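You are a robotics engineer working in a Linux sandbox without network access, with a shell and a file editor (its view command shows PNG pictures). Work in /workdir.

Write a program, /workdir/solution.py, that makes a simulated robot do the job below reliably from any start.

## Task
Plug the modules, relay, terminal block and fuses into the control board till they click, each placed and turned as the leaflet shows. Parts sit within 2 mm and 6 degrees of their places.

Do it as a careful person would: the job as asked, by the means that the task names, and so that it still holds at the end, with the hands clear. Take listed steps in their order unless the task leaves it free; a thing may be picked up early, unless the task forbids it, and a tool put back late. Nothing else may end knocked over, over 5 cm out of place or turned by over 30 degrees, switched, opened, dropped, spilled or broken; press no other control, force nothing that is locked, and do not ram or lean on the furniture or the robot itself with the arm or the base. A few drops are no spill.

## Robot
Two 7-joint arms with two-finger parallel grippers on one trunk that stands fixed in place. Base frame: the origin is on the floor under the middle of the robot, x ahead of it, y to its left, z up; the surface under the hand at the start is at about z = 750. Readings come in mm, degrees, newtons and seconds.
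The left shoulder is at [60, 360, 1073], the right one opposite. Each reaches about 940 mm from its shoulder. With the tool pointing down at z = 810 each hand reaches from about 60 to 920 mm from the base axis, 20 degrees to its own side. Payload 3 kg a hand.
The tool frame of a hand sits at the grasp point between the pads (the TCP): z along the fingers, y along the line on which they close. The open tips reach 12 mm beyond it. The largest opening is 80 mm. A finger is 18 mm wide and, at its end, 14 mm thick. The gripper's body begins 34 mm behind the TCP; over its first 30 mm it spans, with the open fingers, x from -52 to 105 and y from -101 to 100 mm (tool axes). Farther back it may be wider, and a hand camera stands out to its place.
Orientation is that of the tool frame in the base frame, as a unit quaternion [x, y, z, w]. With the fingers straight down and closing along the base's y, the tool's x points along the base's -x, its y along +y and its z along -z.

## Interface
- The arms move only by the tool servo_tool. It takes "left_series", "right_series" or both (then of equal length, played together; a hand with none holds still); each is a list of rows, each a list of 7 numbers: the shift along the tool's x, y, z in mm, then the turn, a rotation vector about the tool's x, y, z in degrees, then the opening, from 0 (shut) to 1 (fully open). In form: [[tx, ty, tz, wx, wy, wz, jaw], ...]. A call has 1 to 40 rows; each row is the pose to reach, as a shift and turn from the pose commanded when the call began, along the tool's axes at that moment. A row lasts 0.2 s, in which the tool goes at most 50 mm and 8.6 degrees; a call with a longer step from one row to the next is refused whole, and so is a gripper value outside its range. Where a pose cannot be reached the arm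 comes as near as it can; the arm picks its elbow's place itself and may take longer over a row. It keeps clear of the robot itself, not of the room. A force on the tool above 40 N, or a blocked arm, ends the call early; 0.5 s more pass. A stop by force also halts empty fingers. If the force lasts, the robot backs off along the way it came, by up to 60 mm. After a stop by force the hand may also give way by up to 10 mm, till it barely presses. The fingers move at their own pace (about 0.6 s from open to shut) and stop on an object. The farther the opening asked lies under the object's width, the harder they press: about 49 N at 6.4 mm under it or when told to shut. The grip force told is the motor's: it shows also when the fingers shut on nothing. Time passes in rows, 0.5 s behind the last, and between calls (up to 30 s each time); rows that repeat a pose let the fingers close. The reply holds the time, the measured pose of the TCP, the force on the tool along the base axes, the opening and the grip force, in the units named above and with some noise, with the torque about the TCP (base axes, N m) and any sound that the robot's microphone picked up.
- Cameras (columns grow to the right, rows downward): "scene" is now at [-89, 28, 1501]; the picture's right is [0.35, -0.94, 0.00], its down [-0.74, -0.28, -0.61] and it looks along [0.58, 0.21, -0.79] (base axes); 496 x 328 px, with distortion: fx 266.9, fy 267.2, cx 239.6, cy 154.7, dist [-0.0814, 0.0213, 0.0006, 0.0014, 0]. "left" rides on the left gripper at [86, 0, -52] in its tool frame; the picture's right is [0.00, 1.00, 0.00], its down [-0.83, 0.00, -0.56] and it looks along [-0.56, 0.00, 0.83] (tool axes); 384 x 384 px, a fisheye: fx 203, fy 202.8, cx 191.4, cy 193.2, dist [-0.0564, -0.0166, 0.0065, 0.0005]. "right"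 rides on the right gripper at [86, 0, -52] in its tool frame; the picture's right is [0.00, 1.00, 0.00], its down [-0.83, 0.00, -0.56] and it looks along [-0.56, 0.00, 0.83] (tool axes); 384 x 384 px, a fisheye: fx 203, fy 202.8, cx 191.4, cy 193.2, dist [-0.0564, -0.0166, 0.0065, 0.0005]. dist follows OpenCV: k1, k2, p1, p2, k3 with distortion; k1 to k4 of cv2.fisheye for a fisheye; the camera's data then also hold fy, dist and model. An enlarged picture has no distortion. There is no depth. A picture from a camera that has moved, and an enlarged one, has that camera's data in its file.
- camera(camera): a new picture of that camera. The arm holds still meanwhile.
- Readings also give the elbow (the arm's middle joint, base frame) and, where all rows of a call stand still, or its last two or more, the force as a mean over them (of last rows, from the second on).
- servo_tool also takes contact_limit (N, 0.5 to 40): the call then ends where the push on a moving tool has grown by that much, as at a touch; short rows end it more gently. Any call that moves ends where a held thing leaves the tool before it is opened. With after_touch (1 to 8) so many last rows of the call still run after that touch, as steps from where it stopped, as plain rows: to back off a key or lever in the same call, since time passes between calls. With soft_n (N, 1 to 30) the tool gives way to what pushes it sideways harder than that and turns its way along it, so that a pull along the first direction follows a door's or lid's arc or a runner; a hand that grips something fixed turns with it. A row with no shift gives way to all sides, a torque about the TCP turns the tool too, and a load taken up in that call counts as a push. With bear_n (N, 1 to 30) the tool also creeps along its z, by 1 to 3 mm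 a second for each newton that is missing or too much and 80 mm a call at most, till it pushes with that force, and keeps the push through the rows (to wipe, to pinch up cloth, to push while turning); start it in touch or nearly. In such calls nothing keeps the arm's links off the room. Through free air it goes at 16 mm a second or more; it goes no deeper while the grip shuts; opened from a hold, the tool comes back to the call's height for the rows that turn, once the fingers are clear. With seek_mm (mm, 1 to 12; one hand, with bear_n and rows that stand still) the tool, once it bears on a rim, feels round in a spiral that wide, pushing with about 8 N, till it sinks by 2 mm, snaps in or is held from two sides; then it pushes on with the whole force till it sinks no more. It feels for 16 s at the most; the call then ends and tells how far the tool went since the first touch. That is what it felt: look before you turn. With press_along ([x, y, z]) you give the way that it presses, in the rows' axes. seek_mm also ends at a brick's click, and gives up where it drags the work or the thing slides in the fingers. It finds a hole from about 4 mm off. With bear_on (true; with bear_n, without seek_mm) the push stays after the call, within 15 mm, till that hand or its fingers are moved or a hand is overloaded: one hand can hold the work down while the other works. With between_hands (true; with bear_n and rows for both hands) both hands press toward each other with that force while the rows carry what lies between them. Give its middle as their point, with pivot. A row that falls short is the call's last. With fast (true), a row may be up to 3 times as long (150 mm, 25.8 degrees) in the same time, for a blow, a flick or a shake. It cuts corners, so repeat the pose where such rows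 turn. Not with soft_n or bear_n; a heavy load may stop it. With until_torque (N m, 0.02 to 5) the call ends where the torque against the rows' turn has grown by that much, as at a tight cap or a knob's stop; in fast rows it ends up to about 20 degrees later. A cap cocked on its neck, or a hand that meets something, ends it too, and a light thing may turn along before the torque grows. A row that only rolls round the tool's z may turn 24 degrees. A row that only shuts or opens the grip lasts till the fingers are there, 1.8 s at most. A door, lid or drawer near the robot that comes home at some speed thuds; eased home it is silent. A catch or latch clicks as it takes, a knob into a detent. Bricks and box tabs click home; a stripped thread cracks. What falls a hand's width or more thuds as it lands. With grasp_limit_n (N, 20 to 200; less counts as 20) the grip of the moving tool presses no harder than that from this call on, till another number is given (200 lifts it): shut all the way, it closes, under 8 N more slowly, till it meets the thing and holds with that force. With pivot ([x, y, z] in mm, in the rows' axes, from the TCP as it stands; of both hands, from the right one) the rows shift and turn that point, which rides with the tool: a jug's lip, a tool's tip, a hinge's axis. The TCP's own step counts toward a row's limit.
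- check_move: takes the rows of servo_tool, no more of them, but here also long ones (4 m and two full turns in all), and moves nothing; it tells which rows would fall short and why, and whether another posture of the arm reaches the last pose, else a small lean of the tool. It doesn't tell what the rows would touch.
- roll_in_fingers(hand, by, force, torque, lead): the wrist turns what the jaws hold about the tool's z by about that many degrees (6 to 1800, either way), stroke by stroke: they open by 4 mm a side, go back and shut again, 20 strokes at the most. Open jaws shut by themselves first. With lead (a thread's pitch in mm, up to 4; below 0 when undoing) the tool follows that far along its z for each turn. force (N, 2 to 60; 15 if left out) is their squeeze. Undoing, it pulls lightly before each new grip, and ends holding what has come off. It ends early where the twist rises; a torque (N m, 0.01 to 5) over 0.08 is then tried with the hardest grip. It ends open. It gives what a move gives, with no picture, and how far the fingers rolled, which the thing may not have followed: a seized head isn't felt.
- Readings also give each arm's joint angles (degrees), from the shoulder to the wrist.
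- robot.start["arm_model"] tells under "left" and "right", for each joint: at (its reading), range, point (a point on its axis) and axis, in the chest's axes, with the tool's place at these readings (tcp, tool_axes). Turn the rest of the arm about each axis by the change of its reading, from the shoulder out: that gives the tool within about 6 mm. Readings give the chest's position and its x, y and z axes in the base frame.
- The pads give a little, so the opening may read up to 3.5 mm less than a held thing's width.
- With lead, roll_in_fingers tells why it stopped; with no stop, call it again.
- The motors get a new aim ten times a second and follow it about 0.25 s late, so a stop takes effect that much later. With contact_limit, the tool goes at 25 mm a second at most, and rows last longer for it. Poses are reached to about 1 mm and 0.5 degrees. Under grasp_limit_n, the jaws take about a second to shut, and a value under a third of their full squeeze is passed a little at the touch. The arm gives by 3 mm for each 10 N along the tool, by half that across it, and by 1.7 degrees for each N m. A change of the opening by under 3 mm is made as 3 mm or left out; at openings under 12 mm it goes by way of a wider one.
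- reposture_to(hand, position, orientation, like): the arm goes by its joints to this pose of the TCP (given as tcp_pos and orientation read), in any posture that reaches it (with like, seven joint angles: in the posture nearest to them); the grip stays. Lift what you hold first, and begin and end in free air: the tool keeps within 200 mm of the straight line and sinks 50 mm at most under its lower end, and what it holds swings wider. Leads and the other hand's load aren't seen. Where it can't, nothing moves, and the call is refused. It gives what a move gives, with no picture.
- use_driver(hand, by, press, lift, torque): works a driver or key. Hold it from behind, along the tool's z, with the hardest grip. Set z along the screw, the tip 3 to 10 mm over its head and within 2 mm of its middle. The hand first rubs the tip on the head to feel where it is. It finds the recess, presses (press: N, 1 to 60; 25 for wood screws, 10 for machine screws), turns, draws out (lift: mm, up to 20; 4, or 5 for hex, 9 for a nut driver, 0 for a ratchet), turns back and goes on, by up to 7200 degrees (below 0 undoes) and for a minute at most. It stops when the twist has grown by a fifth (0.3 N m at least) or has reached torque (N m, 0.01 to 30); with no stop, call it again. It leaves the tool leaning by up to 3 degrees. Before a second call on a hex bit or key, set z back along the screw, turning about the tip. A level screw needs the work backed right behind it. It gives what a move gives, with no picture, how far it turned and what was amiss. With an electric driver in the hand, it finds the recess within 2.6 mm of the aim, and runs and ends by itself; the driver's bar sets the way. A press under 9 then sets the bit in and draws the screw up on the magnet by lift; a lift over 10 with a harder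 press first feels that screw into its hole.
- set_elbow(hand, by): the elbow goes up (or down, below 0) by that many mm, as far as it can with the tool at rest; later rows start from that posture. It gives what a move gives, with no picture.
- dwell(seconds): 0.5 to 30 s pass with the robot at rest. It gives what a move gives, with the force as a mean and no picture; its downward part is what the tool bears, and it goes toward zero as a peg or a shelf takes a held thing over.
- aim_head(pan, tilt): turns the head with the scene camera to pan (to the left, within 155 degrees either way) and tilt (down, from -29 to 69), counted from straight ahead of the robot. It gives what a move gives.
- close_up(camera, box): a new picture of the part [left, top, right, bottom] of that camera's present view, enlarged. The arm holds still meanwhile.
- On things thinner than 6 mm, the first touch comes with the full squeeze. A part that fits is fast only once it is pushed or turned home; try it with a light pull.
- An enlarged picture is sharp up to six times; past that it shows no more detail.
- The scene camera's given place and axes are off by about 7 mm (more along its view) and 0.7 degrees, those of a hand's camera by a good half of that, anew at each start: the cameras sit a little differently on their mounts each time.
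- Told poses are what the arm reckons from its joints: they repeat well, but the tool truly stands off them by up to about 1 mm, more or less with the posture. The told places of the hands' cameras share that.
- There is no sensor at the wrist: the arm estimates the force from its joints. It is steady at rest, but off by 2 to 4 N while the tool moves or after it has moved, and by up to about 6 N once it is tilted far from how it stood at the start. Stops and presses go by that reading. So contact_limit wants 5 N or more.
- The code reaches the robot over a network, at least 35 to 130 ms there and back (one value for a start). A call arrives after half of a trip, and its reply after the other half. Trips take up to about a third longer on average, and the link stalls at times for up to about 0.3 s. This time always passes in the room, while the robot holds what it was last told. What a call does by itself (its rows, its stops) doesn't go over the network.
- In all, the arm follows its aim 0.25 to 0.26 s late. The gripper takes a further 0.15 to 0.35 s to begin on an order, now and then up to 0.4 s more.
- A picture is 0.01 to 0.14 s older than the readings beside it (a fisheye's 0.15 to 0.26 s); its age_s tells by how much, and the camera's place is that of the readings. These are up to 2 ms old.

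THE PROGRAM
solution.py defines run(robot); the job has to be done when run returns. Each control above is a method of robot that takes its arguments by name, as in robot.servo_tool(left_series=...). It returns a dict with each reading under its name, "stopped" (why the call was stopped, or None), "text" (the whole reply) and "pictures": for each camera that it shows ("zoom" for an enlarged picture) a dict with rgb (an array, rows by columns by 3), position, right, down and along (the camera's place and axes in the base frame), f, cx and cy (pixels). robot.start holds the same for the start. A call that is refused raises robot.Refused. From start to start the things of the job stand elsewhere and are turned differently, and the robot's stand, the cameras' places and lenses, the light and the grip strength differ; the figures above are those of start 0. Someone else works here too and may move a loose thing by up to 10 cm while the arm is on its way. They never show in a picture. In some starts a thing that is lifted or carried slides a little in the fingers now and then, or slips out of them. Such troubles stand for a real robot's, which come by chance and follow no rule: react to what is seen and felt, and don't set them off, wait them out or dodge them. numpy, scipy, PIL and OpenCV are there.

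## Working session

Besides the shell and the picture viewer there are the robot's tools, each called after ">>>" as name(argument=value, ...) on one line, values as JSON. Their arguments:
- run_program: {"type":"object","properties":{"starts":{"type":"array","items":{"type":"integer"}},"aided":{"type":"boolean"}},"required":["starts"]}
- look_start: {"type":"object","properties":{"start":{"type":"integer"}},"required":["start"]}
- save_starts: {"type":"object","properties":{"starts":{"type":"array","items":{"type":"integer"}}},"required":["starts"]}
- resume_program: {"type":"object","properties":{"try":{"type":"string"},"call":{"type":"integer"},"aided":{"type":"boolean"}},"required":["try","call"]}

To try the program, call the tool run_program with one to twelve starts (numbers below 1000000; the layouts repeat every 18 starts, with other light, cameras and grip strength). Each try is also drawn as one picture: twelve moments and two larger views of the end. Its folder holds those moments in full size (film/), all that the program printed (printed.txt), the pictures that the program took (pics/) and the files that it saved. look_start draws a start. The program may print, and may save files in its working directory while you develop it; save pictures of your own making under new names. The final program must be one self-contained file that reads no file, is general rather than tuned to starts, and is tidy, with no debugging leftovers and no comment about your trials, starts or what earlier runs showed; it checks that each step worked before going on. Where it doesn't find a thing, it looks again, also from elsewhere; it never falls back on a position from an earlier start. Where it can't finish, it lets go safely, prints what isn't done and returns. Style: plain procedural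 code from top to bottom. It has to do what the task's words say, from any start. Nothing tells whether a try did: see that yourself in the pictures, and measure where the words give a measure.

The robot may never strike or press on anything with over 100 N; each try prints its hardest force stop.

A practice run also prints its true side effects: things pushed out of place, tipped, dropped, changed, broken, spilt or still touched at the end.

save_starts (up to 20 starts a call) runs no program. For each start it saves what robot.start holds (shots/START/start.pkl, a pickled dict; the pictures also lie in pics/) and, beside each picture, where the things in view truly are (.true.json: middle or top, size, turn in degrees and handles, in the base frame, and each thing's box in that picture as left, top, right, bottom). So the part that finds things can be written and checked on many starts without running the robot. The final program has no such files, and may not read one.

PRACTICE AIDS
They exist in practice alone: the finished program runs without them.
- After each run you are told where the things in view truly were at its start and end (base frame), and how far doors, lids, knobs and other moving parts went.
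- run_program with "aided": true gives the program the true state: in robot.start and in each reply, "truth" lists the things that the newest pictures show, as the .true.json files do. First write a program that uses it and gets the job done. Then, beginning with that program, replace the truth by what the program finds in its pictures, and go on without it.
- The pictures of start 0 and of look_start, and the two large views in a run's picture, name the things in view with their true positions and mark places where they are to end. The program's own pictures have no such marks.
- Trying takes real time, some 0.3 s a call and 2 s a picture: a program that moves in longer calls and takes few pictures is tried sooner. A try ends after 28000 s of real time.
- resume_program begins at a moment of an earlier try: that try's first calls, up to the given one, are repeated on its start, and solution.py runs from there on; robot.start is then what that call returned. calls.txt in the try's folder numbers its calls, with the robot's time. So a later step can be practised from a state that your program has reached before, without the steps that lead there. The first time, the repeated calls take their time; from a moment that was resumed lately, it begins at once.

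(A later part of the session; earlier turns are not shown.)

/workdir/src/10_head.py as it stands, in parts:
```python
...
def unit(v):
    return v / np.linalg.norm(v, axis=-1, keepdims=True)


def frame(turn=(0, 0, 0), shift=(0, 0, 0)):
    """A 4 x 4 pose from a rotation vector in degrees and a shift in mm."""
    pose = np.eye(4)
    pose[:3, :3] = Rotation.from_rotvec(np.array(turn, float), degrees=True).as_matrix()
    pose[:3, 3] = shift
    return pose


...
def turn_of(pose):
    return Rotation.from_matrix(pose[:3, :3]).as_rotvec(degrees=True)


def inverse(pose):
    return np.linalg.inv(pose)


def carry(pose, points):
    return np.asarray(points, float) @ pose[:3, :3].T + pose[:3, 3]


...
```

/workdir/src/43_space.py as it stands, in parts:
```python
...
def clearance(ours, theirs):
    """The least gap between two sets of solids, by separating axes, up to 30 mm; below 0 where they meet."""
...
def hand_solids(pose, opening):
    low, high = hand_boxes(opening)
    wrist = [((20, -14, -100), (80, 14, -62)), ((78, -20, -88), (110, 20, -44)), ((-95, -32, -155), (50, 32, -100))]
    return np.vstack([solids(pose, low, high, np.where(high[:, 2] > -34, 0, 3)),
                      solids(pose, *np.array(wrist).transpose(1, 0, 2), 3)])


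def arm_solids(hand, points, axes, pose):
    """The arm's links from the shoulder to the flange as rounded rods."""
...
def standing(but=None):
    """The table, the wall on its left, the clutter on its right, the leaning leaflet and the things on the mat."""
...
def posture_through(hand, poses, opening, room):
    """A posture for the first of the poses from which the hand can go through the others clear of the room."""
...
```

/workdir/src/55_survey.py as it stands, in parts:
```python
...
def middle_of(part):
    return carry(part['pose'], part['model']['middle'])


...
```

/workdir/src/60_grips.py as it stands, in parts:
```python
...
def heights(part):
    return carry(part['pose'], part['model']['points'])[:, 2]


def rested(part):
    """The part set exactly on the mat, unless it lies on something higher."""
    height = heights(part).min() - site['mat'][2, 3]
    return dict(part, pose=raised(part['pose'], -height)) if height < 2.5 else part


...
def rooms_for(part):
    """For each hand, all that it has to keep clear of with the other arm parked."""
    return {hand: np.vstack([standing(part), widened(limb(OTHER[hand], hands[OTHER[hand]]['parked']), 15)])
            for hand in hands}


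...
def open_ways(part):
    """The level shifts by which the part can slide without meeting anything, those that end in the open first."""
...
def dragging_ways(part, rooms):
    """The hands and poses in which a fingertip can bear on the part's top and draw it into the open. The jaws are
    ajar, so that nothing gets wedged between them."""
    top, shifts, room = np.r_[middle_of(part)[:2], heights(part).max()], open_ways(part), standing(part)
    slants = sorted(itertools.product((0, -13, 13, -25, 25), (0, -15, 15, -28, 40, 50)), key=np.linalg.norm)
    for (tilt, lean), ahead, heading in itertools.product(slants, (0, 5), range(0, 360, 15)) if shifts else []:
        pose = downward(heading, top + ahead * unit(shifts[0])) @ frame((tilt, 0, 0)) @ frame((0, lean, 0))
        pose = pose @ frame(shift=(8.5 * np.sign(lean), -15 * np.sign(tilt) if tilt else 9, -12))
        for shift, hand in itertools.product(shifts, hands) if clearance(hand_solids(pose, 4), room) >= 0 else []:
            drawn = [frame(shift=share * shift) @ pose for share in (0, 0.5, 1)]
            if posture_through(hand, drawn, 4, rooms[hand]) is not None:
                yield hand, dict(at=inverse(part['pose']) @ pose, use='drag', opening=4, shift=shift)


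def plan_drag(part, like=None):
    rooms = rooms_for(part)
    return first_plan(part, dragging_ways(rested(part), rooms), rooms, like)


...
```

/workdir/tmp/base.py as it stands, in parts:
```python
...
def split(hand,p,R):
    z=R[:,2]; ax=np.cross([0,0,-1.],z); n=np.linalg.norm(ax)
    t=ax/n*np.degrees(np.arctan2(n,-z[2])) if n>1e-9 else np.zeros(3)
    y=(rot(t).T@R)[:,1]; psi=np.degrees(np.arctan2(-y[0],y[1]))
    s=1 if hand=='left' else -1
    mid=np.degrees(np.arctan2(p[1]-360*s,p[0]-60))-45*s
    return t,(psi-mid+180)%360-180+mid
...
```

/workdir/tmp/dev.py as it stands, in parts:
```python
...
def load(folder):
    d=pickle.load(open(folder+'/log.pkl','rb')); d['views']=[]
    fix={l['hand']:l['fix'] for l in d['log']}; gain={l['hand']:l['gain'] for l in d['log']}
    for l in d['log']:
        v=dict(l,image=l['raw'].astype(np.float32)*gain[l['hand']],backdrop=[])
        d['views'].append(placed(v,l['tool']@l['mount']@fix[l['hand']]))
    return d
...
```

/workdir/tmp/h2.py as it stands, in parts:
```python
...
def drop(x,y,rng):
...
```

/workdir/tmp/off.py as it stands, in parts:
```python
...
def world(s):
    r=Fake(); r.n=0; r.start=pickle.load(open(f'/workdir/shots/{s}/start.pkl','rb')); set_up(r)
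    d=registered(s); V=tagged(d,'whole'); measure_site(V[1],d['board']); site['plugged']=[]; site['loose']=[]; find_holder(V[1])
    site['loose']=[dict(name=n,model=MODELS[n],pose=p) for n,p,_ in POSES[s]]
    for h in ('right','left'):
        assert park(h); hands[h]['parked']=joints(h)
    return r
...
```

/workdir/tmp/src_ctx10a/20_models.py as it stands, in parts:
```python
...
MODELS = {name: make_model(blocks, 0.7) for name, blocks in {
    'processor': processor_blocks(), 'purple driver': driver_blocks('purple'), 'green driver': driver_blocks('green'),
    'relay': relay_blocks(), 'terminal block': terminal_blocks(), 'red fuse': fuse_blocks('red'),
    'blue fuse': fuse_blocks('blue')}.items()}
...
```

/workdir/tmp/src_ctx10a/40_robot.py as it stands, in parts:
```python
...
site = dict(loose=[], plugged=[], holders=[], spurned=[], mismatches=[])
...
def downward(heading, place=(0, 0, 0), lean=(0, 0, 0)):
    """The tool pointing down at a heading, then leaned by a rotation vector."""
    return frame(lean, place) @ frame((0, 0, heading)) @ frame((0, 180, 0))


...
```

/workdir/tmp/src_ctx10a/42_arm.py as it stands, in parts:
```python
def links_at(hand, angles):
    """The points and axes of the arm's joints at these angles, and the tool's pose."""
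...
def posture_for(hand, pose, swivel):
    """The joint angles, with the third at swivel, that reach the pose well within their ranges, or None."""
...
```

>>> run_program(starts=[46,48,49,52,53,54,55,56,57,58,59,60])

```text
start 46: the program ran to its end; ended at 1169 s after 707 calls; force stops 0; side effects: none; picture: runs/038_start46/film.png
truly, at the start (base frame, mm): purple driver module middle [563.0, 497.0, 759.0], turned -137.0 degrees; purple driver module middle [569.0, 382.0, 759.0], turned -56.0 degrees; purple driver module middle [502.0, 240.0, 759.0], turned -87.0 degrees; green driver module middle [740.0, 209.0, 759.0], turned 126.0 degrees; processor module middle [497.0, 165.0, 760.0], turned 111.0 degrees; red blade fuse middle [743.0, 306.0, 754.0], turned 30.0 degrees; blue blade fuse middle [548.0, 140.0, 754.0], turned 39.0 degrees; orange relay middle [553.0, 260.0, 760.0], turned -17.0 degrees; terminal block middle [605.0, 193.0, 763.0], turned 77.0 degrees; glue bottle cap middle [620.0, -70.0, 901.0], turned -90.0 degrees; glue bottle middle [620.0, -70.0, 821.0], turned -90.0 degrees; parts holder middle [637.0, 190.0, 759.0], turned -90.0 degrees
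truly, at the end (base frame, mm): purple driver module middle [677.0, 361.0, 783.0], turned -90.0 degrees; purple driver module middle [677.0, 399.0, 783.0], turned -90.0 degrees; purple driver module middle [677.0, 437.0, 783.0], turned -90.0 degrees; green driver module middle [677.0, 323.0, 783.0], turned -90.0 degrees; processor module middle [625.0, 427.0, 780.0], turned -90.0 degrees; red blade fuse middle [641.0, 360.0, 782.0], turned -89.0 degrees; blue blade fuse middle [611.0, 361.0, 781.0], turned -89.0 degrees; orange relay middle [641.0, 322.0, 783.0], turned -89.0 degrees; terminal block middle [609.0, 322.0, 781.0], turned -90.0 degrees; glue bottle cap middle [620.0, -70.0, 901.0], turned -90.0 degrees; glue bottle middle [620.0, -70.0, 821.0], turned -90.0 degrees
All parts are plugged in.
plugged 9 cpu 186

start 48: the program ran to its end; ended at 939 s after 568 calls; force stops 0; side effects: none; picture: runs/038_start48/film.png
truly, at the start (base frame, mm): purple driver module middle [487.0, 494.0, 759.0], turned 27.0 degrees; purple driver module middle [401.0, 87.0, 759.0], turned 121.0 degrees; purple driver module middle [432.0, 513.0, 759.0], turned 32.0 degrees; green driver module middle [337.0, 135.0, 759.0], turned -56.0 degrees; processor module middle [386.0, 214.0, 760.0], turned 38.0 degrees; red blade fuse middle [452.0, 67.0, 754.0], turned -148.0 degrees; blue blade fuse middle [405.0, 371.0, 754.0], turned 84.0 degrees; orange relay middle [569.0, 165.0, 760.0], turned -175.0 degrees; terminal block middle [404.0, 267.0, 758.0], turned -138.0 degrees; glue bottle cap middle [470.0, -120.0, 901.0], turned -90.0 degrees; parts holder middle [487.0, 140.0, 759.0], turned -90.0 degrees; glue bottle middle [470.0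, -120.0, 821.0], turned -90.0 degrees; control board leaflet middle [730.0, 328.0, 885.0], turned -79.0 degrees
truly, at the end (base frame, mm): purple driver module middle [527.0, 311.0, 783.0], turned -90.0 degrees; purple driver module middle [527.0, 387.0, 783.0], turned -91.0 degrees; purple driver module middle [527.0, 349.0, 783.0], turned -90.0 degrees; green driver module middle [527.0, 273.0, 783.0], turned -90.0 degrees; processor module middle [475.0, 377.0, 780.0], turned -90.0 degrees; red blade fuse middle [491.0, 311.0, 781.0], turned -90.0 degrees; blue blade fuse middle [461.0, 311.0, 781.0], turned -90.0 degrees; orange relay middle [491.0, 272.0, 783.0], turned -91.0 degrees; terminal block middle [459.0, 272.0, 781.0], turned -90.0 degrees; glue bottle cap middle [470.0, -120.0, 901.0], turned -90.0 degrees; glue bottle middle [470.0, -120.0, 821.0], turned -90.0 degrees
All parts are plugged in.
plugged 9 cpu 137

start 49: the program ran to its end; ended at 920 s after 564 calls; force stops 3, the hardest at 40 N; side effects: none; picture: runs/038_start49/film.png
truly, at the start (base frame, mm): purple driver module middle [354.0, 400.0, 759.0], turned 0.0 degrees; purple driver module middle [417.0, 453.0, 759.0], turned 65.0 degrees; purple driver module middle [340.0, 208.0, 759.0], turned -145.0 degrees; green driver module middle [388.0, 198.0, 759.0], turned 176.0 degrees; processor module middle [382.0, 291.0, 760.0], turned 163.0 degrees; red blade fuse middle [368.0, 344.0, 754.0], turned 106.0 degrees; blue blade fuse middle [327.0, 531.0, 754.0], turned -33.0 degrees; orange relay middle [380.0, 157.0, 760.0], turned 89.0 degrees; terminal block middle [492.0, 267.0, 758.0], turned 94.0 degrees; glue bottle cap middle [470.0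, -70.0, 901.0], turned -90.0 degrees; glue bottle middle [470.0, -70.0, 821.0], turned -90.0 degrees; parts holder middle [487.0, 190.0, 759.0], turned -90.0 degrees; control board leaflet middle [723.0, 384.0, 885.0], turned -78.0 degrees
truly, at the end (base frame, mm): purple driver module middle [527.0, 399.0, 783.0], turned -90.0 degrees; purple driver module middle [527.0, 361.0, 783.0], turned -90.0 degrees; purple driver module middle [527.0, 437.0, 783.0], turned -90.0 degrees; green driver module middle [527.0, 323.0, 783.0], turned -90.0 degrees; processor module middle [475.0, 427.0, 781.0], turned -90.0 degrees; red blade fuse middle [491.0, 361.0, 781.0], turned -90.0 degrees; blue blade fuse middle [461.0, 361.0, 781.0], turned -91.0 degrees; orange relay middle [491.0, 322.0, 783.0], turned -91.0 degrees; terminal block middle [459.0, 322.0, 781.0], turned -90.0 degrees; glue bottle cap middle [470.0, -70.0, 901.0], turned -90.0 degrees; glue bottle middle [470.0, -70.0, 821.0], turned -90.0 degrees
All parts are plugged in.
plugged 9 cpu 144

start 52: the program ran to its end; ended at 949 s after 578 calls; force stops 1, the hardest at 40 N; side effects: none; picture: runs/038_start52/film.png
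truly, at the start (base frame, mm): purple driver module middle [439.0, 216.0, 759.0], turned 48.0 degrees; purple driver module middle [344.0, 297.0, 759.0], turned -29.0 degrees; purple driver module middle [580.0, 170.0, 759.0], turned 71.0 degrees; green driver module middle [354.0, 161.0, 759.0], turned -171.0 degrees; processor module middle [402.0, 327.0, 760.0], turned -53.0 degrees; red blade fuse middle [407.0, 390.0, 754.0], turned -70.0 degrees; blue blade fuse middle [342.0, 86.0, 754.0], turned 73.0 degrees; orange relay middle [364.0, 255.0, 760.0], turned 123.0 degrees; terminal block middle [596.0, 303.0, 758.0], turned 15.0 degrees; glue bottle cap middle [470.0, -120.0, 901.0], turned -90.0 degrees; glue bottle middle [470.0, -120.0, 821.0], turned -90.0 degrees; parts holder middle [487.0, 140.0, 759.0], turned -90.0 degrees; desk lamp middle [851.0, -150.0, 978.0], turned -60.0 degrees; control board leaflet middle [750.0, 357.0, 885.0], turned -90.0 degrees
truly, at the end (base frame, mm): purple driver module middle [527.0, 387.0, 783.0], turned -90.0 degrees; purple driver module middle [527.0, 349.0, 783.0], turned -90.0 degrees; purple driver module middle [527.0, 311.0, 783.0], turned -91.0 degrees; green driver module middle [527.0, 273.0, 783.0], turned -90.0 degrees; processor module middle [475.0, 377.0, 781.0], turned -90.0 degrees; red blade fuse middle [491.0, 311.0, 781.0], turned -90.0 degrees; blue blade fuse middle [461.0, 311.0, 781.0], turned -90.0 degrees; orange relay middle [491.0, 272.0, 783.0], turned -90.0 degrees; terminal block middle [459.0, 272.0, 781.0], turned -90.0 degrees; glue bottle cap middle [470.0, -120.0, 901.0], turned -90.0 degrees; glue bottle middle [470.0, -120.0, 821.0], turned -90.0 degrees
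All parts are plugged in.
plugged 9 cpu 155

start 53: the program ran to its end; ended at 1044 s after 660 calls; force stops 5, the hardest at 50 N; side effects: none; picture: runs/038_start53/film.png
truly, at the start (base frame, mm): purple driver module middle [471.0, 551.0, 759.0], turned -9.0 degrees; purple driver module middle [427.0, 571.0, 759.0], turned -30.0 degrees; purple driver module middle [433.0, 264.0, 759.0], turned -128.0 degrees; green driver module middle [471.0, 430.0, 759.0], turned -28.0 degrees; processor module middle [375.0, 279.0, 760.0], turned 100.0 degrees; red blade fuse middle [410.0, 200.0, 754.0], turned -3.0 degrees; blue blade fuse middle [628.0, 249.0, 754.0], turned 120.0 degrees; orange relay middle [417.0, 330.0, 760.0], turned -57.0 degrees; terminal block middle [426.0, 483.0, 758.0], turned -82.0 degrees; glue bottle cap middle [520.0, -70.0, 901.0], turned -90.0 degrees; glue bottle middle [520.0, -70.0, 821.0], turned -90.0 degrees; parts holder middle [537.0, 190.0, 759.0], turned -90.0 degrees; desk lamp middle [901.0, -100.0, 978.0], turned -60.0 degrees; control board leaflet middle [788.0, 351.0, 885.0], turned -86.0 degrees
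truly, at the end (base frame, mm): purple driver module middle [577.0, 399.0, 783.0], turned -89.0 degrees; purple driver module middle [577.0, 361.0, 783.0], turned -90.0 degrees; purple driver module middle [577.0, 437.0, 783.0], turned -90.0 degrees; green driver module middle [577.0, 323.0, 783.0], turned -90.0 degrees; processor module middle [525.0, 427.0, 780.0], turned -90.0 degrees; red blade fuse middle [541.0, 361.0, 781.0], turned -90.0 degrees; blue blade fuse middle [511.0, 361.0, 781.0], turned -90.0 degrees; orange relay middle [541.0, 322.0, 783.0], turned -89.0 degrees; terminal block middle [509.0, 322.0, 781.0], turned -90.0 degrees; glue bottle cap middle [520.0, -70.0, 901.0], turned -90.0 degrees; glue bottle middle [520.0, -70.0, 821.0], turned -90.0 degrees
All parts are plugged in.
plugged 9 cpu 165

start 54: the program ran to its end; ended at 904 s after 589 calls; force stops 0; side effects: none; picture: runs/038_start54/film.png
truly, at the start (base frame, mm): purple driver module middle [532.0, 488.0, 759.0], turned 51.0 degrees; purple driver module middle [444.0, 463.0, 759.0], turned -137.0 degrees; purple driver module middle [339.0, 136.0, 759.0], turned 132.0 degrees; green driver module middle [384.0, 377.0, 759.0], turned 56.0 degrees; processor module middle [349.0, 195.0, 760.0], turned 10.0 degrees; red blade fuse middle [401.0, 147.0, 754.0], turned 13.0 degrees; blue blade fuse middle [542.0, 162.0, 759.0], turned -171.0 degrees; orange relay middle [334.0, 270.0, 760.0], turned 79.0 degrees; terminal block middle [556.0, 218.0, 762.0], turned -66.0 degrees; glue bottle cap middle [470.0, -120.0, 901.0], turned -90.0 degrees; parts holder middle [496.0, 133.0, 759.0], turned -96.0 degrees; glue bottle middle [470.0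, -120.0, 821.0], turned -90.0 degrees; control board leaflet middle [746.0, 334.0, 885.0], turned -107.0 degrees
truly, at the end (base frame, mm): purple driver module middle [527.0, 311.0, 783.0], turned -90.0 degrees; purple driver module middle [527.0, 349.0, 783.0], turned -90.0 degrees; purple driver module middle [527.0, 387.0, 783.0], turned -90.0 degrees; green driver module middle [527.0, 273.0, 783.0], turned -90.0 degrees; processor module middle [475.0, 377.0, 780.0], turned -90.0 degrees; red blade fuse middle [491.0, 311.0, 781.0], turned -89.0 degrees; blue blade fuse middle [461.0, 311.0, 781.0], turned -90.0 degrees; orange relay middle [491.0, 272.0, 783.0], turned -89.0 degrees; terminal block middle [459.0, 272.0, 781.0], turned -90.0 degrees; glue bottle cap middle [470.0, -120.0, 901.0], turned -90.0 degrees; glue bottle middle [470.0, -120.0, 821.0], turned -90.0 degrees
All parts are plugged in.
plugged 9 cpu 160

start 55: the program ran to its end; ended at 1235 s after 759 calls; force stops 1, the hardest at 42 N; side effects: none; picture: runs/038_start55/film.png
truly, at the start (base frame, mm): purple driver module middle [601.0, 395.0, 759.0], turned -22.0 degrees; purple driver module middle [519.0, 494.0, 759.0], turned 93.0 degrees; purple driver module middle [527.0, 37.0, 759.0], turned -86.0 degrees; green driver module middle [776.0, 72.0, 759.0], turned -172.0 degrees; processor module middle [535.0, 160.0, 760.0], turned 92.0 degrees; red blade fuse middle [547.0, 395.0, 754.0], turned 175.0 degrees; blue blade fuse middle [711.0, 176.0, 760.0], turned -154.0 degrees; orange relay middle [578.0, 79.0, 760.0], turned 167.0 degrees; terminal block middle [588.0, 271.0, 758.0], turned -119.0 degrees; glue bottle cap middle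 [670.0, -170.0, 901.0], turned -90.0 degrees; glue bottle middle [670.0, -170.0, 821.0], turned -90.0 degrees; parts holder middle [687.0, 90.0, 759.0], turned -90.0 degrees
truly, at the end (base frame, mm): purple driver module middle [727.0, 299.0, 783.0], turned -90.0 degrees; purple driver module middle [727.0, 261.0, 783.0], turned -90.0 degrees; purple driver module middle [727.0, 337.0, 783.0], turned -90.0 degrees; green driver module middle [727.0, 223.0, 783.0], turned -90.0 degrees; processor module middle [675.0, 327.0, 780.0], turned -90.0 degrees; red blade fuse middle [691.0, 261.0, 782.0], turned -90.0 degrees; blue blade fuse middle [661.0, 261.0, 781.0], turned -90.0 degrees; orange relay middle [691.0, 222.0, 783.0], turned -90.0 degrees; terminal block middle [659.0, 222.0, 781.0], turned -90.0 degrees; glue bottle cap middle [670.0, -170.0, 901.0], turned -90.0 degrees; glue bottle middle [670.0, -170.0, 821.0], turned -90.0 degrees
All parts are plugged in.
plugged 9 cpu 186

start 56: the program ran to its end; ended at 1064 s after 697 calls; force stops 0; side effects: none; picture: runs/038_start56/film.png
truly, at the start (base frame, mm): purple driver module middle [572.0, 405.0, 759.0], turned 178.0 degrees; purple driver module middle [603.0, 249.0, 759.0], turned -54.0 degrees; purple driver module middle [619.0, 353.0, 759.0], turned -163.0 degrees; green driver module middle [587.0, 175.0, 759.0], turned -42.0 degrees; processor module middle [610.0, 101.0, 760.0], turned -118.0 degrees; red blade fuse middle [566.0, 337.0, 754.0], turned 7.0 degrees; blue blade fuse middle [632.0, 197.0, 762.0], turned -60.0 degrees; orange relay middle [543.0, 258.0, 760.0], turned 27.0 degrees; terminal block middle [733.0, 51.0, 763.0], turned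 -150.0 degrees; glue bottle cap middle [670.0, -170.0, 901.0], turned -90.0 degrees; glue bottle middle [670.0, -170.0, 821.0], turned -90.0 degrees; parts holder middle [750.0, 86.0, 759.0], turned -109.0 degrees
truly, at the end (base frame, mm): purple driver module middle [727.0, 261.0, 783.0], turned -90.0 degrees; purple driver module middle [727.0, 337.0, 783.0], turned -90.0 degrees; purple driver module middle [727.0, 299.0, 783.0], turned -90.0 degrees; green driver module middle [727.0, 223.0, 783.0], turned -90.0 degrees; processor module middle [675.0, 326.0, 780.0], turned -90.0 degrees; red blade fuse middle [691.0, 261.0, 781.0], turned -91.0 degrees; blue blade fuse middle [661.0, 261.0, 781.0], turned -90.0 degrees; orange relay middle [691.0, 222.0, 783.0], turned -90.0 degrees; terminal block middle [659.0, 222.0, 781.0], turned -90.0 degrees; glue bottle cap middle [670.0, -170.0, 901.0], turned -90.0 degrees; glue bottle middle [670.0, -170.0, 821.0], turned -90.0 degrees
All parts are plugged in.
plugged 9 cpu 182

start 57: the program ran to its end; ended at 1015 s after 620 calls; force stops 1, the hardest at 40 N; side effects: none; picture: runs/038_start57/film.png
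truly, at the start (base frame, mm): purple driver module middle [429.0, 479.0, 759.0], turned -101.0 degrees; purple driver module middle [424.0, 308.0, 759.0], turned 2.0 degrees; purple driver module middle [675.0, 403.0, 759.0], turned -100.0 degrees; green driver module middle [672.0, 320.0, 759.0], turned 19.0 degrees; processor module middle [447.0, 212.0, 760.0], turned -2.0 degrees; red blade fuse middle [481.0, 260.0, 754.0], turned -58.0 degrees; orange relay middle [517.0, 234.0, 760.0], turned 170.0 degrees; terminal block middle [468.0, 385.0, 758.0], turned -43.0 degrees; glue bottle cap middle [570.0, -20.0, 901.0], turned -90.0 degrees; glue bottle middle [570.0, -20.0, 821.0], turned -90.0 degrees; parts holder middle [587.0, 240.0, 759.0], turned -90.0 degrees
truly, at the end (base frame, mm): purple driver module middle [627.0, 449.0, 783.0], turned -90.0 degrees; purple driver module middle [627.0, 487.0, 783.0], turned -89.0 degrees; purple driver module middle [627.0, 411.0, 783.0], turned -90.0 degrees; green driver module middle [627.0, 373.0, 783.0], turned -89.0 degrees; processor module middle [575.0, 477.0, 780.0], turned -90.0 degrees; red blade fuse middle [591.0, 411.0, 781.0], turned -91.0 degrees; blue blade fuse middle [561.0, 411.0, 781.0], turned -90.0 degrees; orange relay middle [591.0, 372.0, 784.0], turned -90.0 degrees; terminal block middle [559.0, 372.0, 781.0], turned -90.0 degrees; glue bottle cap middle [570.0, -20.0, 901.0], turned -90.0 degrees; glue bottle middle [570.0, -20.0, 821.0], turned -90.0 degrees
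All parts are plugged in.
plugged 9 cpu 158

start 58: the program ran to its end; ended at 835 s after 524 calls; force stops 0; side effects: none; picture: runs/038_start58/film.png
truly, at the start (base frame, mm): purple driver module middle [407.0, 190.0, 759.0], turned 77.0 degrees; purple driver module middle [589.0, 449.0, 759.0], turned -172.0 degrees; purple driver module middle [385.0, 91.0, 759.0], turned -105.0 degrees; green driver module middle [445.0, 97.0, 759.0], turned -104.0 degrees; processor module middle [457.0, 380.0, 760.0], turned 47.0 degrees; red blade fuse middle [386.0, 249.0, 754.0], turned 48.0 degrees; blue blade fuse middle [403.0, 306.0, 754.0], turned -74.0 degrees; orange relay middle [448.0, 147.0, 760.0], turned -88.0 degrees; terminal block middle [624.0, 142.0, 758.0], turned 30.0 degrees; glue bottle cap middle [520.0, -120.0, 901.0], turned -90.0 degrees; glue bottle middle [520.0, -120.0, 821.0], turned -90.0 degrees; parts holder middle [537.0, 140.0, 759.0], turned -90.0 degrees
truly, at the end (base frame, mm): purple driver module middle [577.0, 349.0, 783.0], turned -90.0 degrees; purple driver module middle [577.0, 311.0, 783.0], turned -90.0 degrees; purple driver module middle [577.0, 387.0, 783.0], turned -90.0 degrees; green driver module middle [577.0, 273.0, 783.0], turned -90.0 degrees; processor module middle [525.0, 377.0, 780.0], turned -90.0 degrees; red blade fuse middle [541.0, 311.0, 781.0], turned -90.0 degrees; blue blade fuse middle [511.0, 311.0, 781.0], turned -89.0 degrees; orange relay middle [541.0, 272.0, 783.0], turned -90.0 degrees; terminal block middle [509.0, 272.0, 781.0], turned -90.0 degrees; glue bottle cap middle [520.0, -120.0, 901.0], turned -90.0 degrees; glue bottle middle [520.0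, -120.0, 821.0], turned -90.0 degrees
All parts are plugged in.
plugged 9 cpu 118

start 59: the program ran to its end; ended at 1045 s after 652 calls; force stops 3, the hardest at 48 N; side effects: none; picture: runs/038_start59/film.png
truly, at the start (base frame, mm): purple driver module middle [654.0, 403.0, 759.0], turned 106.0 degrees; purple driver module middle [533.0, 135.0, 759.0], turned -86.0 degrees; purple driver module middle [509.0, 260.0, 759.0], turned 73.0 degrees; green driver module middle [564.0, 438.0, 759.0], turned 54.0 degrees; processor module middle [534.0, 75.0, 760.0], turned 67.0 degrees; red blade fuse middle [555.0, 387.0, 754.0], turned -63.0 degrees; orange relay middle [743.0, 66.0, 760.0], turned 90.0 degrees; terminal block middle [717.0, 118.0, 758.0], turned 59.0 degrees; glue bottle cap middle [620.0, -170.0, 901.0], turned -90.0 degrees; glue bottle middle [620.0, -170.0, 821.0], turned -90.0 degrees; parts holder middle [637.0, 90.0, 759.0], turned -90.0 degrees
truly, at the end (base frame, mm): purple driver module middle [677.0, 261.0, 783.0], turned -91.0 degrees; purple driver module middle [677.0, 337.0, 783.0], turned -89.0 degrees; purple driver module middle [677.0, 299.0, 783.0], turned -89.0 degrees; green driver module middle [677.0, 223.0, 783.0], turned -90.0 degrees; processor module middle [625.0, 327.0, 780.0], turned -90.0 degrees; red blade fuse middle [641.0, 261.0, 781.0], turned -90.0 degrees; blue blade fuse middle [611.0, 261.0, 781.0], turned -91.0 degrees; orange relay middle [641.0, 222.0, 783.0], turned -90.0 degrees; terminal block middle [609.0, 222.0, 781.0], turned -90.0 degrees; glue bottle cap middle [620.0, -170.0, 901.0], turned -90.0 degrees; glue bottle middle [620.0, -170.0, 821.0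], turned -90.0 degrees
All parts are plugged in.
plugged 9 cpu 154

start 60: the program ran to its end; ended at 786 s after 534 calls; force stops 0; side effects: none; picture: runs/038_start60/film.png
truly, at the start (base frame, mm): purple driver module middle [549.0, 501.0, 759.0], turned -104.0 degrees; purple driver module middle [402.0, 142.0, 759.0], turned -32.0 degrees; purple driver module middle [470.0, 350.0, 759.0], turned 70.0 degrees; green driver module middle [399.0, 67.0, 759.0], turned 1.0 degrees; processor module middle [446.0, 228.0, 760.0], turned 69.0 degrees; red blade fuse middle [584.0, 158.0, 759.0], turned 120.0 degrees; blue blade fuse middle [457.0, 500.0, 754.0], turned 25.0 degrees; orange relay middle [596.0, 218.0, 760.0], turned -77.0 degrees; terminal block middle [390.0, 318.0, 758.0], turned 89.0 degrees; glue bottle cap middle [520.0, -120.0, 901.0], turned -90.0 degrees; glue bottle middle [520.0, -120.0, 821.0], turned -90.0 degrees; parts holder middle [540.0, 130.0, 759.0], turned -90.0 degrees; control board leaflet middle [782.0, 290.0, 885.0], turned -84.0 degrees; desk lamp middle [901.0, -150.0, 978.0], turned -60.0 degrees
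truly, at the end (base frame, mm): purple driver module middle [615.0, 549.0, 759.0], turned -96.0 degrees; purple driver module middle [577.0, 387.0, 783.0], turned -90.0 degrees; purple driver module middle [577.0, 349.0, 783.0], turned -90.0 degrees; green driver module middle [399.0, 67.0, 759.0], turned 1.0 degrees; processor module middle [525.0, 377.0, 780.0], turned -90.0 degrees; red blade fuse middle [584.0, 158.0, 759.0], turned 120.0 degrees; blue blade fuse middle [457.0, 500.0, 754.0], turned 25.0 degrees; orange relay middle [596.0, 218.0, 760.0], turned -77.0 degrees; terminal block middle [390.0, 318.0, 758.0], turned 89.0 degrees; glue bottle cap middle [520.0, -120.0, 901.0], turned -90.0 degrees; glue bottle middle [520.0, -120.0, 821.0], turned -90.0 degrees
Not plugged in: purple driver, green driver, relay, terminal block, red fuse, blue fuse
plugged 3 cpu 422
```

```bash
cd /workdir; grep -vE '^(press|board)' runs/038_start60/said.txt | awk '/===== purple/{c++} c>=3' | cut -c1-110 | tail -n +18 | head -50; for r in 46 48 49 52 53 54 55 56 57 58 59; do echo "$r: $(grep -c '=====' runs/038_start$r/said.txt) $(grep -E '^(no plan|no way|not offered|LOST|badly|STRAYED|NOT SEATED|FIXED|drag |neighbour|wiped|not seen|survey|===== in the way [a-z])' runs/038_start$r/said.txt | cut -c1-22 | sed 's/ \[.*//' | tr '\n' ';')"; done
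```

```text
down [-0.3,0.2,-0.2,-0.,0.4,0.2]  None
gap 10.6 11.2
offered off [0.1,-0.9,0.4,-0.2,0.1,-0.7]
held [0.,0.,2.1,-0.3,-1.,0.] a0.68 0
felt [0.5,0.4,5.1,0.,-0.3,0.1]
sought [-0.8,-0.,3.,0.1,-1.3,0.1] True [-1.4, -0.1, -2.0]
seek [0.3,-0.2,-0.1,0.1,-1.5,0.1] True
locate [-0.7,-0.1,-0.1,0.,0.4,0.2] m2.5 a0.74 low 20.5 tilt 1
===== purple driver 385
plan left move [29.1,-7.3,0.,-104.] 20.3 [-172.9,1.8,6.]
locate [-1.8,-2.4,0.8,-0.3,-0.3,-0.2] m2.3 a0.63 low -0.6 tilt 99
locate [-0.8,-0.2,-0.,0.8,-0.1,0.4] m-1.9 a0.05 low -0.8 tilt 100
no plan
survey 2 ['te', 're', 'gr', 'pu', 'bl', 're']
===== purple driver 405
no plan
survey 2 ['te', 're', 'pu', 'gr', 'bl', 're']
===== purple driver 430
no plan
survey 2 ['te', 're', 'gr', 'pu', 'bl', 're']
===== purple driver 456
no plan
survey 2 ['te', 're', 'gr', 'bl', 'pu', 're']
===== purple driver 484
no plan
survey 2 ['te', 're', 'gr', 'pu', 're', 'bl']
===== purple driver 511
no plan
survey 2 ['te', 're', 'gr', 'pu', 'bl', 're']
===== purple driver 539
no plan
survey 2 ['te', 're', 'gr', 'pu', 'bl', 're']
===== purple driver 568
no plan
survey 2 ['te', 're', 'gr', 'pu', 're', 'bl']
===== purple driver 598
no plan
survey 2 ['te', 're', 'gr', 'pu', 're', 'bl']
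===== purple driver 626
no plan
survey 2 ['te', 're', 'gr', 'pu', 're', 'bl']
===== purple driver 656
no plan
survey 2 ['te', 're', 'gr', 'pu', 'bl', 're']
===== purple driver 684
no plan
survey 2 ['te', 're', 'pu', 'gr', 're', 'bl']
===== purple driver 712
no plan
survey 2 ['te', 're', 'gr', 'pu', 'bl', 're']
46: 18 survey 2;no way to socket;LOST;survey 2;
48: 14 survey 2;
49: 14 survey 2;
52: 14 survey 2;no plan;survey 2;
53: 17 survey 2;survey 2;
54: 15 survey 2;survey 2;
55: 19 survey 2;no plan;survey 2;not offered;LOST;survey 2;survey 2;
56: 19 survey 2;survey 2;survey 2;
57: 16 survey 2;survey 2;
58: 12 survey 2;
59: 16 survey 2;no plan;survey 2;no plan;survey 2;
```

View /workdir/runs/038_start60/film.png

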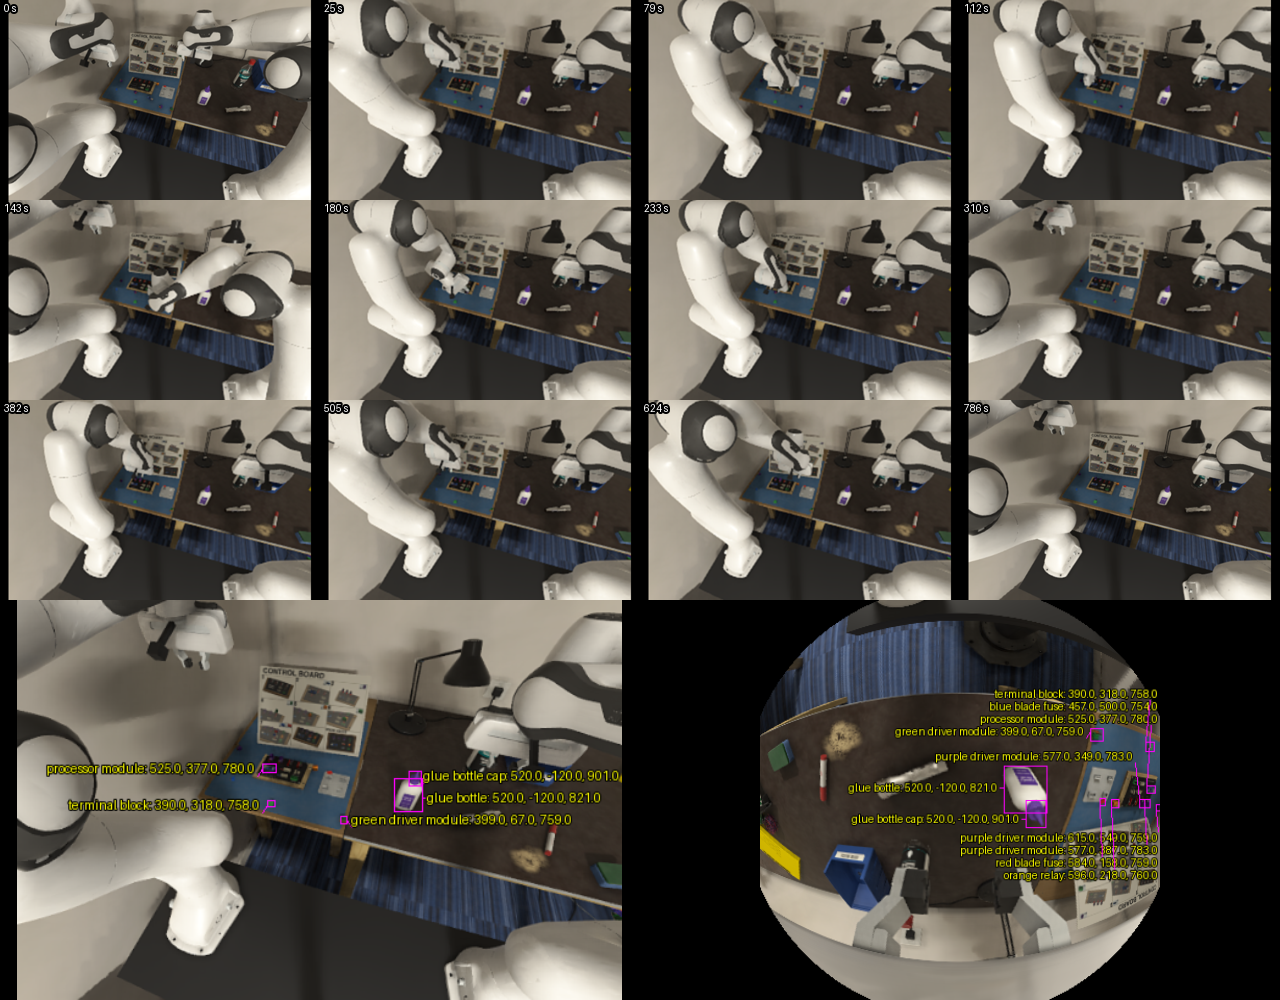

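```bash
cd /workdir; cat tmp/h2.py; cat > tmp/h9.py <<'E'
exec(open('/workdir/tmp/off.py').read())
def revive(run,layout):
    world(layout); S=pickle.load(open(f'/workdir/runs/{run}/log.pkl','rb'))['site']
    site.update(S)
    for p in site['loose']+site['plugged']: p['model']=MODELS[p['name']]
    site['spurned']=[]
if __name__=='__main__':
    revive('038_start60',6); inv=inverse(site['mat'])
    for b in site['borders']: print((inv@b)[:2,3],turn_of(inv@b)[2].round(1))
    part=[p for p in site['loose'] if p['name']=='purple driver'][0]; print(carry(inv,middle_of(part)),part['pose'][:3,:3])
    room=standing(part); print('open',open_ways(part))
    top=np.r_[middle_of(part)[:2],heights(part).max()]; best=[]
    for tilt,lean,heading in itertools.product(range(-40,41,10),range(-35,61,10),range(0,360,15)):
        pose=downward(heading,top)@frame((tilt,0,0))@frame((0,lean,0)); pose=pose@frame(shift=(8.5*np.sign(lean),-15*np.sign(tilt) if tilt else 9,-12))
        c=clearance(hand_solids(pose,4),room)
        if c>-3:
            a=[(clearance(arm_solids('left',*links_at('left',q)),room),sw) for sw in (0,-20,20,-40,40,-60,60) for q in [posture_for('left',pose,sw)] if q is not None]
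            best.append((round(c,1),tilt,lean,heading,max(a,default=(None,))))
    for b in sorted(best,key=lambda b:-min(b[0]+10,b[4][0] or -99))[:15]: print(b)
E
python3 tmp/h9.py
```

```text
exec(open('/workdir/tmp/off.py').read())
L=int(sys.argv[1]); name=sys.argv[2]; filled=int(sys.argv[3]); zone=sys.argv[4]
world(L); site['loose']=[]; site['plugged']=[dict(name=n,model=MODELS[n],pose=seat_of(k)) for k,(n,_,_) in enumerate(STEPS[:filled])]
M=MODELS[name]
def drop(x,y,rng):
    for _ in range(30):
        side=[(90,0,0),(-90,0,0),(0,90,0),(0,-90,0)][rng.integers(2 if 'fuse' in name or 'term' in name else 4)]
        if name=='processor': side=[(0,0,0),(180,0,0)][rng.integers(2)]
        p=dict(name=name,model=M,pose=frame((0,0,rng.uniform(0,360)))@frame(side))
        base=17 if abs(x)<85 and abs(y)<55 else 0
        p['pose'][:3,3]+=carry(site['mat'],(x,y,base+0.3))-(*middle_of(p)[:2],heights(p).min())
        room=np.vstack([solids(pose,m['low'],m['high'],0) for m,pose in fixtures()+bodies(site['plugged'])]+[solids(site['borders'][1],(-1500,35,-800),(1500,400,1500),0),solids(site['borders'][0]@frame((-26,0,0)),(-900,0,-100),(900,400,900),0)])
        if clearance(solids(p['pose'],M['low'],M['high'],0),room)>=0: return p
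def job(a):
    x,y=a; p=drop(x,y,np.random.default_rng(int(x*1000+y+10**6)))
    if p is None: return '.'
    site['loose']=[p]; plan=plan_pick(p)
    if plan: return {'give':'g','plug':'p','move':'m'}[plan['use']]
    return 'D' if plan_drag(p) else 'X'
xs,ys={'all':((-255,-235,-210,-170,-120,-60,0,60,120,180,240,280),(125,105,85,72,40,-20,-80,-150,-190)),'board':(range(-78,80,12),range(48,-50,-12))}[zone]
t=time.time()
with Pool(2) as p: R=p.map(job,[(x,y) for y in ys for x in xs],1)
print([ (carry(inverse(site['mat']),b[:3,3]).round(0).tolist()[:2], round(turn_of(b)[2])) for b in site['borders']], list(xs),'%.0fs'%(time.time()-t))
for k,y in enumerate(ys): print('%5d'%y,' '.join(R[k*len(xs):(k+1)*len(xs)]))
[-11.59 132.49] 5.0
[-235.    0.] 90.0
[  -0. -183.] 180.0
[263.   0.] -90.0
[-219.23   67.14    7.16] [[-0.01 -0.99 -0.11]
 [-0.16  0.11 -0.98]
 [ 0.99  0.   -0.16]]
open [array([-32.5 , -56.29,   0.  ]), array([-16.82, -62.79,   0.  ]), array([-45.96, -45.96,   0.  ]), array([-11.65, -43.47,   0.  ]), array([-22.5 , -38.97,   0.  ]), array([ -0., -65.,   0.])]
(np.float64(-1.0), 30, -25, 105, (np.float64(30.0), -40))
```

```bash
cd /workdir; sed -i "s/xs,ys={'all'/xs,ys={'wall':((-250,-240,-230,-220,-205,-190,-170,-140,-60,60,150,220),(115,100,85,70,50,20,-40,-100,-150,-175)),'all'/" tmp/h2.py; python3 tmp/h2.py 6 'purple driver' 3 wall; python3 tmp/h2.py 3 'red fuse' 7 wall
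```

```text
[([-12.0, 132.0], -85), ([-233.0, 4.0], -1), ([-0.0, -185.0], 90), ([265.0, -0.0], 180)] [-250, -240, -230, -220, -205, -190, -170, -140, -60, 60, 150, 220] 217s
  115 . . . . . . . . X m g m
  100 X X X X X X m m m m m m
   85 X X X X X X m m m m m m
   70 X X X X X m m m m m m g
   50 X X X X X X m m m m g g
   20 X X X X m m m m . . . .
  -40 X X X m m m m m m . . .
 -100 X X X X m m m m m g g g
 -150 X X X X m m m m g g g g
 -175 X X X X m m m m g g g g
[([11.0, 157.0], -94), ([-233.0, 12.0], -3), ([0.0, -185.0], 90), ([265.0, -0.0], 180)] [-250, -240, -230, -220, -205, -190, -170, -140, -60, 60, 150, 220] 64s
  115 X X X X X X m m m m m m
  100 X X X X X X m m m m m m
   85 X X X X X X m m m m m m
   70 X X X X m m m m . . m m
   50 X X X X m m m m . . . .
   20 X X X X m m m m . . . .
  -40 X X X X m m m m . . . .
 -100 X X X m m m m m m m g g
 -150 X X X m m m m m m m g g
 -175 X X X X m m m m m m g g
```

```bash
cd /workdir; cat > tmp/q6.py <<'E'
# where did "moved" parts go?  compare consecutive plans of the same step after a failed locate
import glob,re,numpy as np
for f in sorted(glob.glob('runs/02[6-7]_*/said.txt')+glob.glob('runs/03[2478]_*/said.txt')):
    L=open(f).read().split('\n'); last=None; out=[]
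    for i,l in enumerate(L):
        if l.startswith('plan'): last=np.array(eval(l.split()[-1])); 
        m=re.search(r' m(-?[\d.]+) a([\d.]+)',l)
        if l.startswith('locate') and m and float(m[1])<0.3 and float(m[2])<0.25 and last is not None:
            nx=[x for x in L[i+1:i+8] if x.startswith('plan')]
            if nx:
                q=np.array(eval(nx[0].split()[-1]))
                if np.linalg.norm(q-last)>5: out.append('(%.0f,%.0f)>(%.0f,%.0f) %.0f'%(*last[:2],*q[:2],np.linalg.norm((q-last)[:2])))
    if out: print(f[5:16],*out[:3])
E
python3 tmp/q6.py
```

```text
026_start13 (173,-158)>(240,-155) 68
026_start6/ (89,-110)>(-18,30) 176 (-18,30)>(-13,99) 70 (85,-110)>(-19,30) 173
027_start25 (79,-145)>(62,-88) 60
027_start27 (120,-100)>(77,-172) 83
027_start30 (139,-109)>(226,-113) 87
032_start20 (30,-94)>(104,-149) 92
032_start29 (-59,-165)>(-91,-76) 95
032_start31 (121,-116)>(71,-90) 56
034_start36 (194,-159)>(137,-127) 65
034_start37 (139,-115)>(72,-160) 81
034_start47 (117,-134)>(192,-133) 75
037_start1/ (138,-116)>(178,-148) 51
037_start5/ (206,-114)>(235,-177) 69
038_start52 (114,-59)>(120,-150) 91
038_start54 (120,-114)>(71,-121) 50
038_start55 (-212,-178)>(-175,-102) 85
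038_start57 (119,-114)>(83,-156) 55
```

```bash
cd /workdir; python3 - <<'E'
def sub(f,a,b):
    s=open(f).read(); assert s.count(a)==1,(f,a,s.count(a)); open(f,'w').write(s.replace(a,b))
sub('src/60_grips.py','''    slants = sorted(itertools.product((0, -13, 13, -25, 25), (0, -15, 15, -28, 40, 50)), key=np.linalg.norm)
    for (tilt, lean), ahead, heading in itertools.product(slants, (0, 5), range(0, 360, 15)) if shifts else []:
        pose = downward(heading, top + ahead * unit(shifts[0])) @ frame((tilt, 0, 0)) @ frame((0, lean, 0))
        pose = pose @ frame(shift=(8.5 * np.sign(lean), -15 * np.sign(tilt) if tilt else 9, -12))
        for shift, hand in itertools.product(shifts, hands) if clearance(hand_solids(pose, 4), room) >= 0 else []:
''','''    tilts, leans = (0, -13, 13, -20, 20, -26, 26, -31, 31, -36, 36), (0, -15, 15, -23, -28, -32, -35, 30, 40, 47, 52, 56)
    slants = sorted(itertools.product(tilts, leans), key=np.linalg.norm) if shifts else []
    for (tilt, lean), ahead in itertools.product(slants, (0, 5)):
        tip = frame(shift=(8.5 * np.sign(lean), -15 * np.sign(tilt) if tilt else 9, -12))
        slanted = frame((tilt, 0, 0)) @ frame((0, lean, 0)) @ tip
        poses = [downward(heading, top + ahead * unit(shifts[0])) @ slanted for heading in range(0, 360, 10)]
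        poses = [pose for pose in poses if clearance(hand_solids(pose, 4), room) >= 0]
        for pose, shift, hand in itertools.product(poses, shifts, hands):
''')
E
python3 tmp/h2.py 6 'purple driver' 3 wall
```

```text
[([-12.0, 132.0], -85), ([-233.0, 4.0], -1), ([-0.0, -185.0], 90), ([265.0, -0.0], 180)] [-250, -240, -230, -220, -205, -190, -170, -140, -60, 60, 150, 220] 263s
  115 . . . . . . . . X m g m
  100 X X X X X X m m m m m m
   85 X X X X X X m m m m m m
   70 X X X X X m m m m m m g
   50 X X X X X X m m m m g g
   20 X X X X m m m m . . . .
  -40 X X X m m m m m m . . .
 -100 X X X X m m m m m g g g
 -150 X X X X m m m m g g g g
 -175 X X X X m m m m g g g g
```

```bash
cd /workdir; cat > tmp/h10.py <<'E'
exec(open('/workdir/tmp/h2.py').read().split("def job")[0])
x,y=-220,-100
p=drop(x,y,np.random.default_rng(int(x*1000+y+10**6))); site['loose']=[p]; room=standing(p); rooms=rooms_for(p)
print(len(open_ways(p)), carry(inverse(site['borders'][1]),middle_of(p)))
top=np.r_[middle_of(p)[:2],heights(p).max()]
for lean in (-23,-28,-32,-35,40,47,52,56):
    R=[]
    for heading in range(0,360,10):
        pose=downward(heading,top)@frame((0,lean,0))@frame(shift=(8.5*np.sign(lean),9,-12))
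        R.append((clearance(hand_solids(pose,4),room),heading,pose))
    c,h,pose=max(R,key=lambda r:r[0]); H=hand_solids(pose,4)
    print(lean,h,round(c,1),[round(clearance(H,room[k:k+1])) for k in range(4)],[round(clearance(H[k:k+1],room)) for k in range(len(H))],[(sw,round(clearance(arm_solids('left',*links_at('left',q)),room))) for sw in (0,-20,20,-40,40) for q in [posture_for('left',pose,sw)] if q is not None])
E
python3 tmp/h10.py 6 'purple driver' 3 wall
```

```text
6 [-103.82  -14.78    7.92]
-23 90 -11.1 [15, -11, 30, 30] [30, 8, 15, 30, 30, 15, 30, 30, 30, 22, -11] []
-28 90 1.6 [14, 2, 30, 30] [30, 14, 15, 30, 30, 15, 30, 30, 30, 14, 2] []
-32 90 5.9 [6, 12, 30, 30] [30, 20, 15, 30, 30, 15, 30, 30, 30, 6, 12] []
-35 110 -0.1 [0, 9, 30, 30] [9, 23, 15, 30, 30, 15, 30, 30, 30, 0, 13] []
40 240 -12.5 [15, -12, 30, 30] [1, 29, 15, 29, 30, 15, 29, 30, 21, -12, 30] [(0, 20), (-20, 16), (20, 14), (-40, 11), (40, -27)]
47 240 0.6 [15, 1, 30, 30] [7, 20, 15, 27, 30, 15, 27, 30, 30, 1, 25] [(0, 30), (-20, 30), (20, 21), (-40, 30), (40, -23)]
52 260 10.6 [13, 11, 30, 30] [30, 14, 15, 26, 30, 15, 26, 30, 30, 11, 13] [(0, 30), (-20, 30), (20, 30), (-40, 30), (40, -20)]
56 260 3.2 [3, 19, 30, 30] [28, 9, 15, 25, 28, 15, 25, 28, 30, 19, 3] [(0, 30), (-20, 30), (20, 30), (-40, 30), (40, -20)]
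```

```bash
cd /workdir; cat >> tmp/h10.py <<'E'
t=time.time(); g=list(itertools.islice(dragging_ways(rested(p),rooms),3)); print(len(g),time.time()-t)
pose=downward(260,top)@frame((0,52,0))@frame(shift=(8.5,9,-12))
for s in open_ways(p): print(s,[round(clearance(hand_solids(frame(shift=k*s)@pose,4),rooms['left'])) for k in (0,.5,1)],posture_through('left',[pose,frame(shift=s)@pose],4,rooms['left']))
print(plan_drag(p))
E
python3 tmp/h10.py 6 'purple driver' 3 wall | tail -9; grep -n "def job" -A6 tmp/h2.py
```

```text
56 260 3.2 [3, 19, 30, 30] [28, 9, 15, 25, 28, 15, 25, 28, 30, 19, 3] [(0, 30), (-20, 30), (20, 30), (-40, 30), (40, -20)]
0 2.441694498062134
[ -0. -65.   0.] [11, 13, 10] [ -12.64   22.63    0.    144.88 -102.63   48.18  -15.54]
[ 16.82 -62.79   0.  ] [11, 9, 5] [ -12.64   22.63    0.    144.88 -102.63   48.18  -15.54]
[ 32.5  -56.29   0.  ] [11, 5, -4] None
[-16.82 -62.79   0.  ] [11, 13, 10] [ -12.64   22.63    0.    144.88 -102.63   48.18  -15.54]
[ 45.96 -45.96   0.  ] [11, 1, -4] None
[ -0. -45.   0.] [11, 13, 13] [ -12.64   22.63    0.    144.88 -102.63   48.18  -15.54]
None
14:def job(a):
15-    x,y=a; p=drop(x,y,np.random.default_rng(int(x*1000+y+10**6)))
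16-    if p is None: return '.'
17-    site['loose']=[p]; plan=plan_pick(p)
18-    if plan: return {'give':'g','plug':'p','move':'m'}[plan['use']]
19-    return 'D' if plan_drag(p) else 'X'
20-xs,ys={'wall':((-250,-240,-230,-220,-205,-190,-170,-140,-60,60,150,220),(115,100,85,70,50,20,-40,-100,-150,-175)),'all':((-255,-235,-210,-170,-120,-60,0,60,120,180,240,280),(125,105,85,72,40,-20,-80,-150,-190)),'board':(range(-78,80,12),range(48,-50,-12))}[zone]
```

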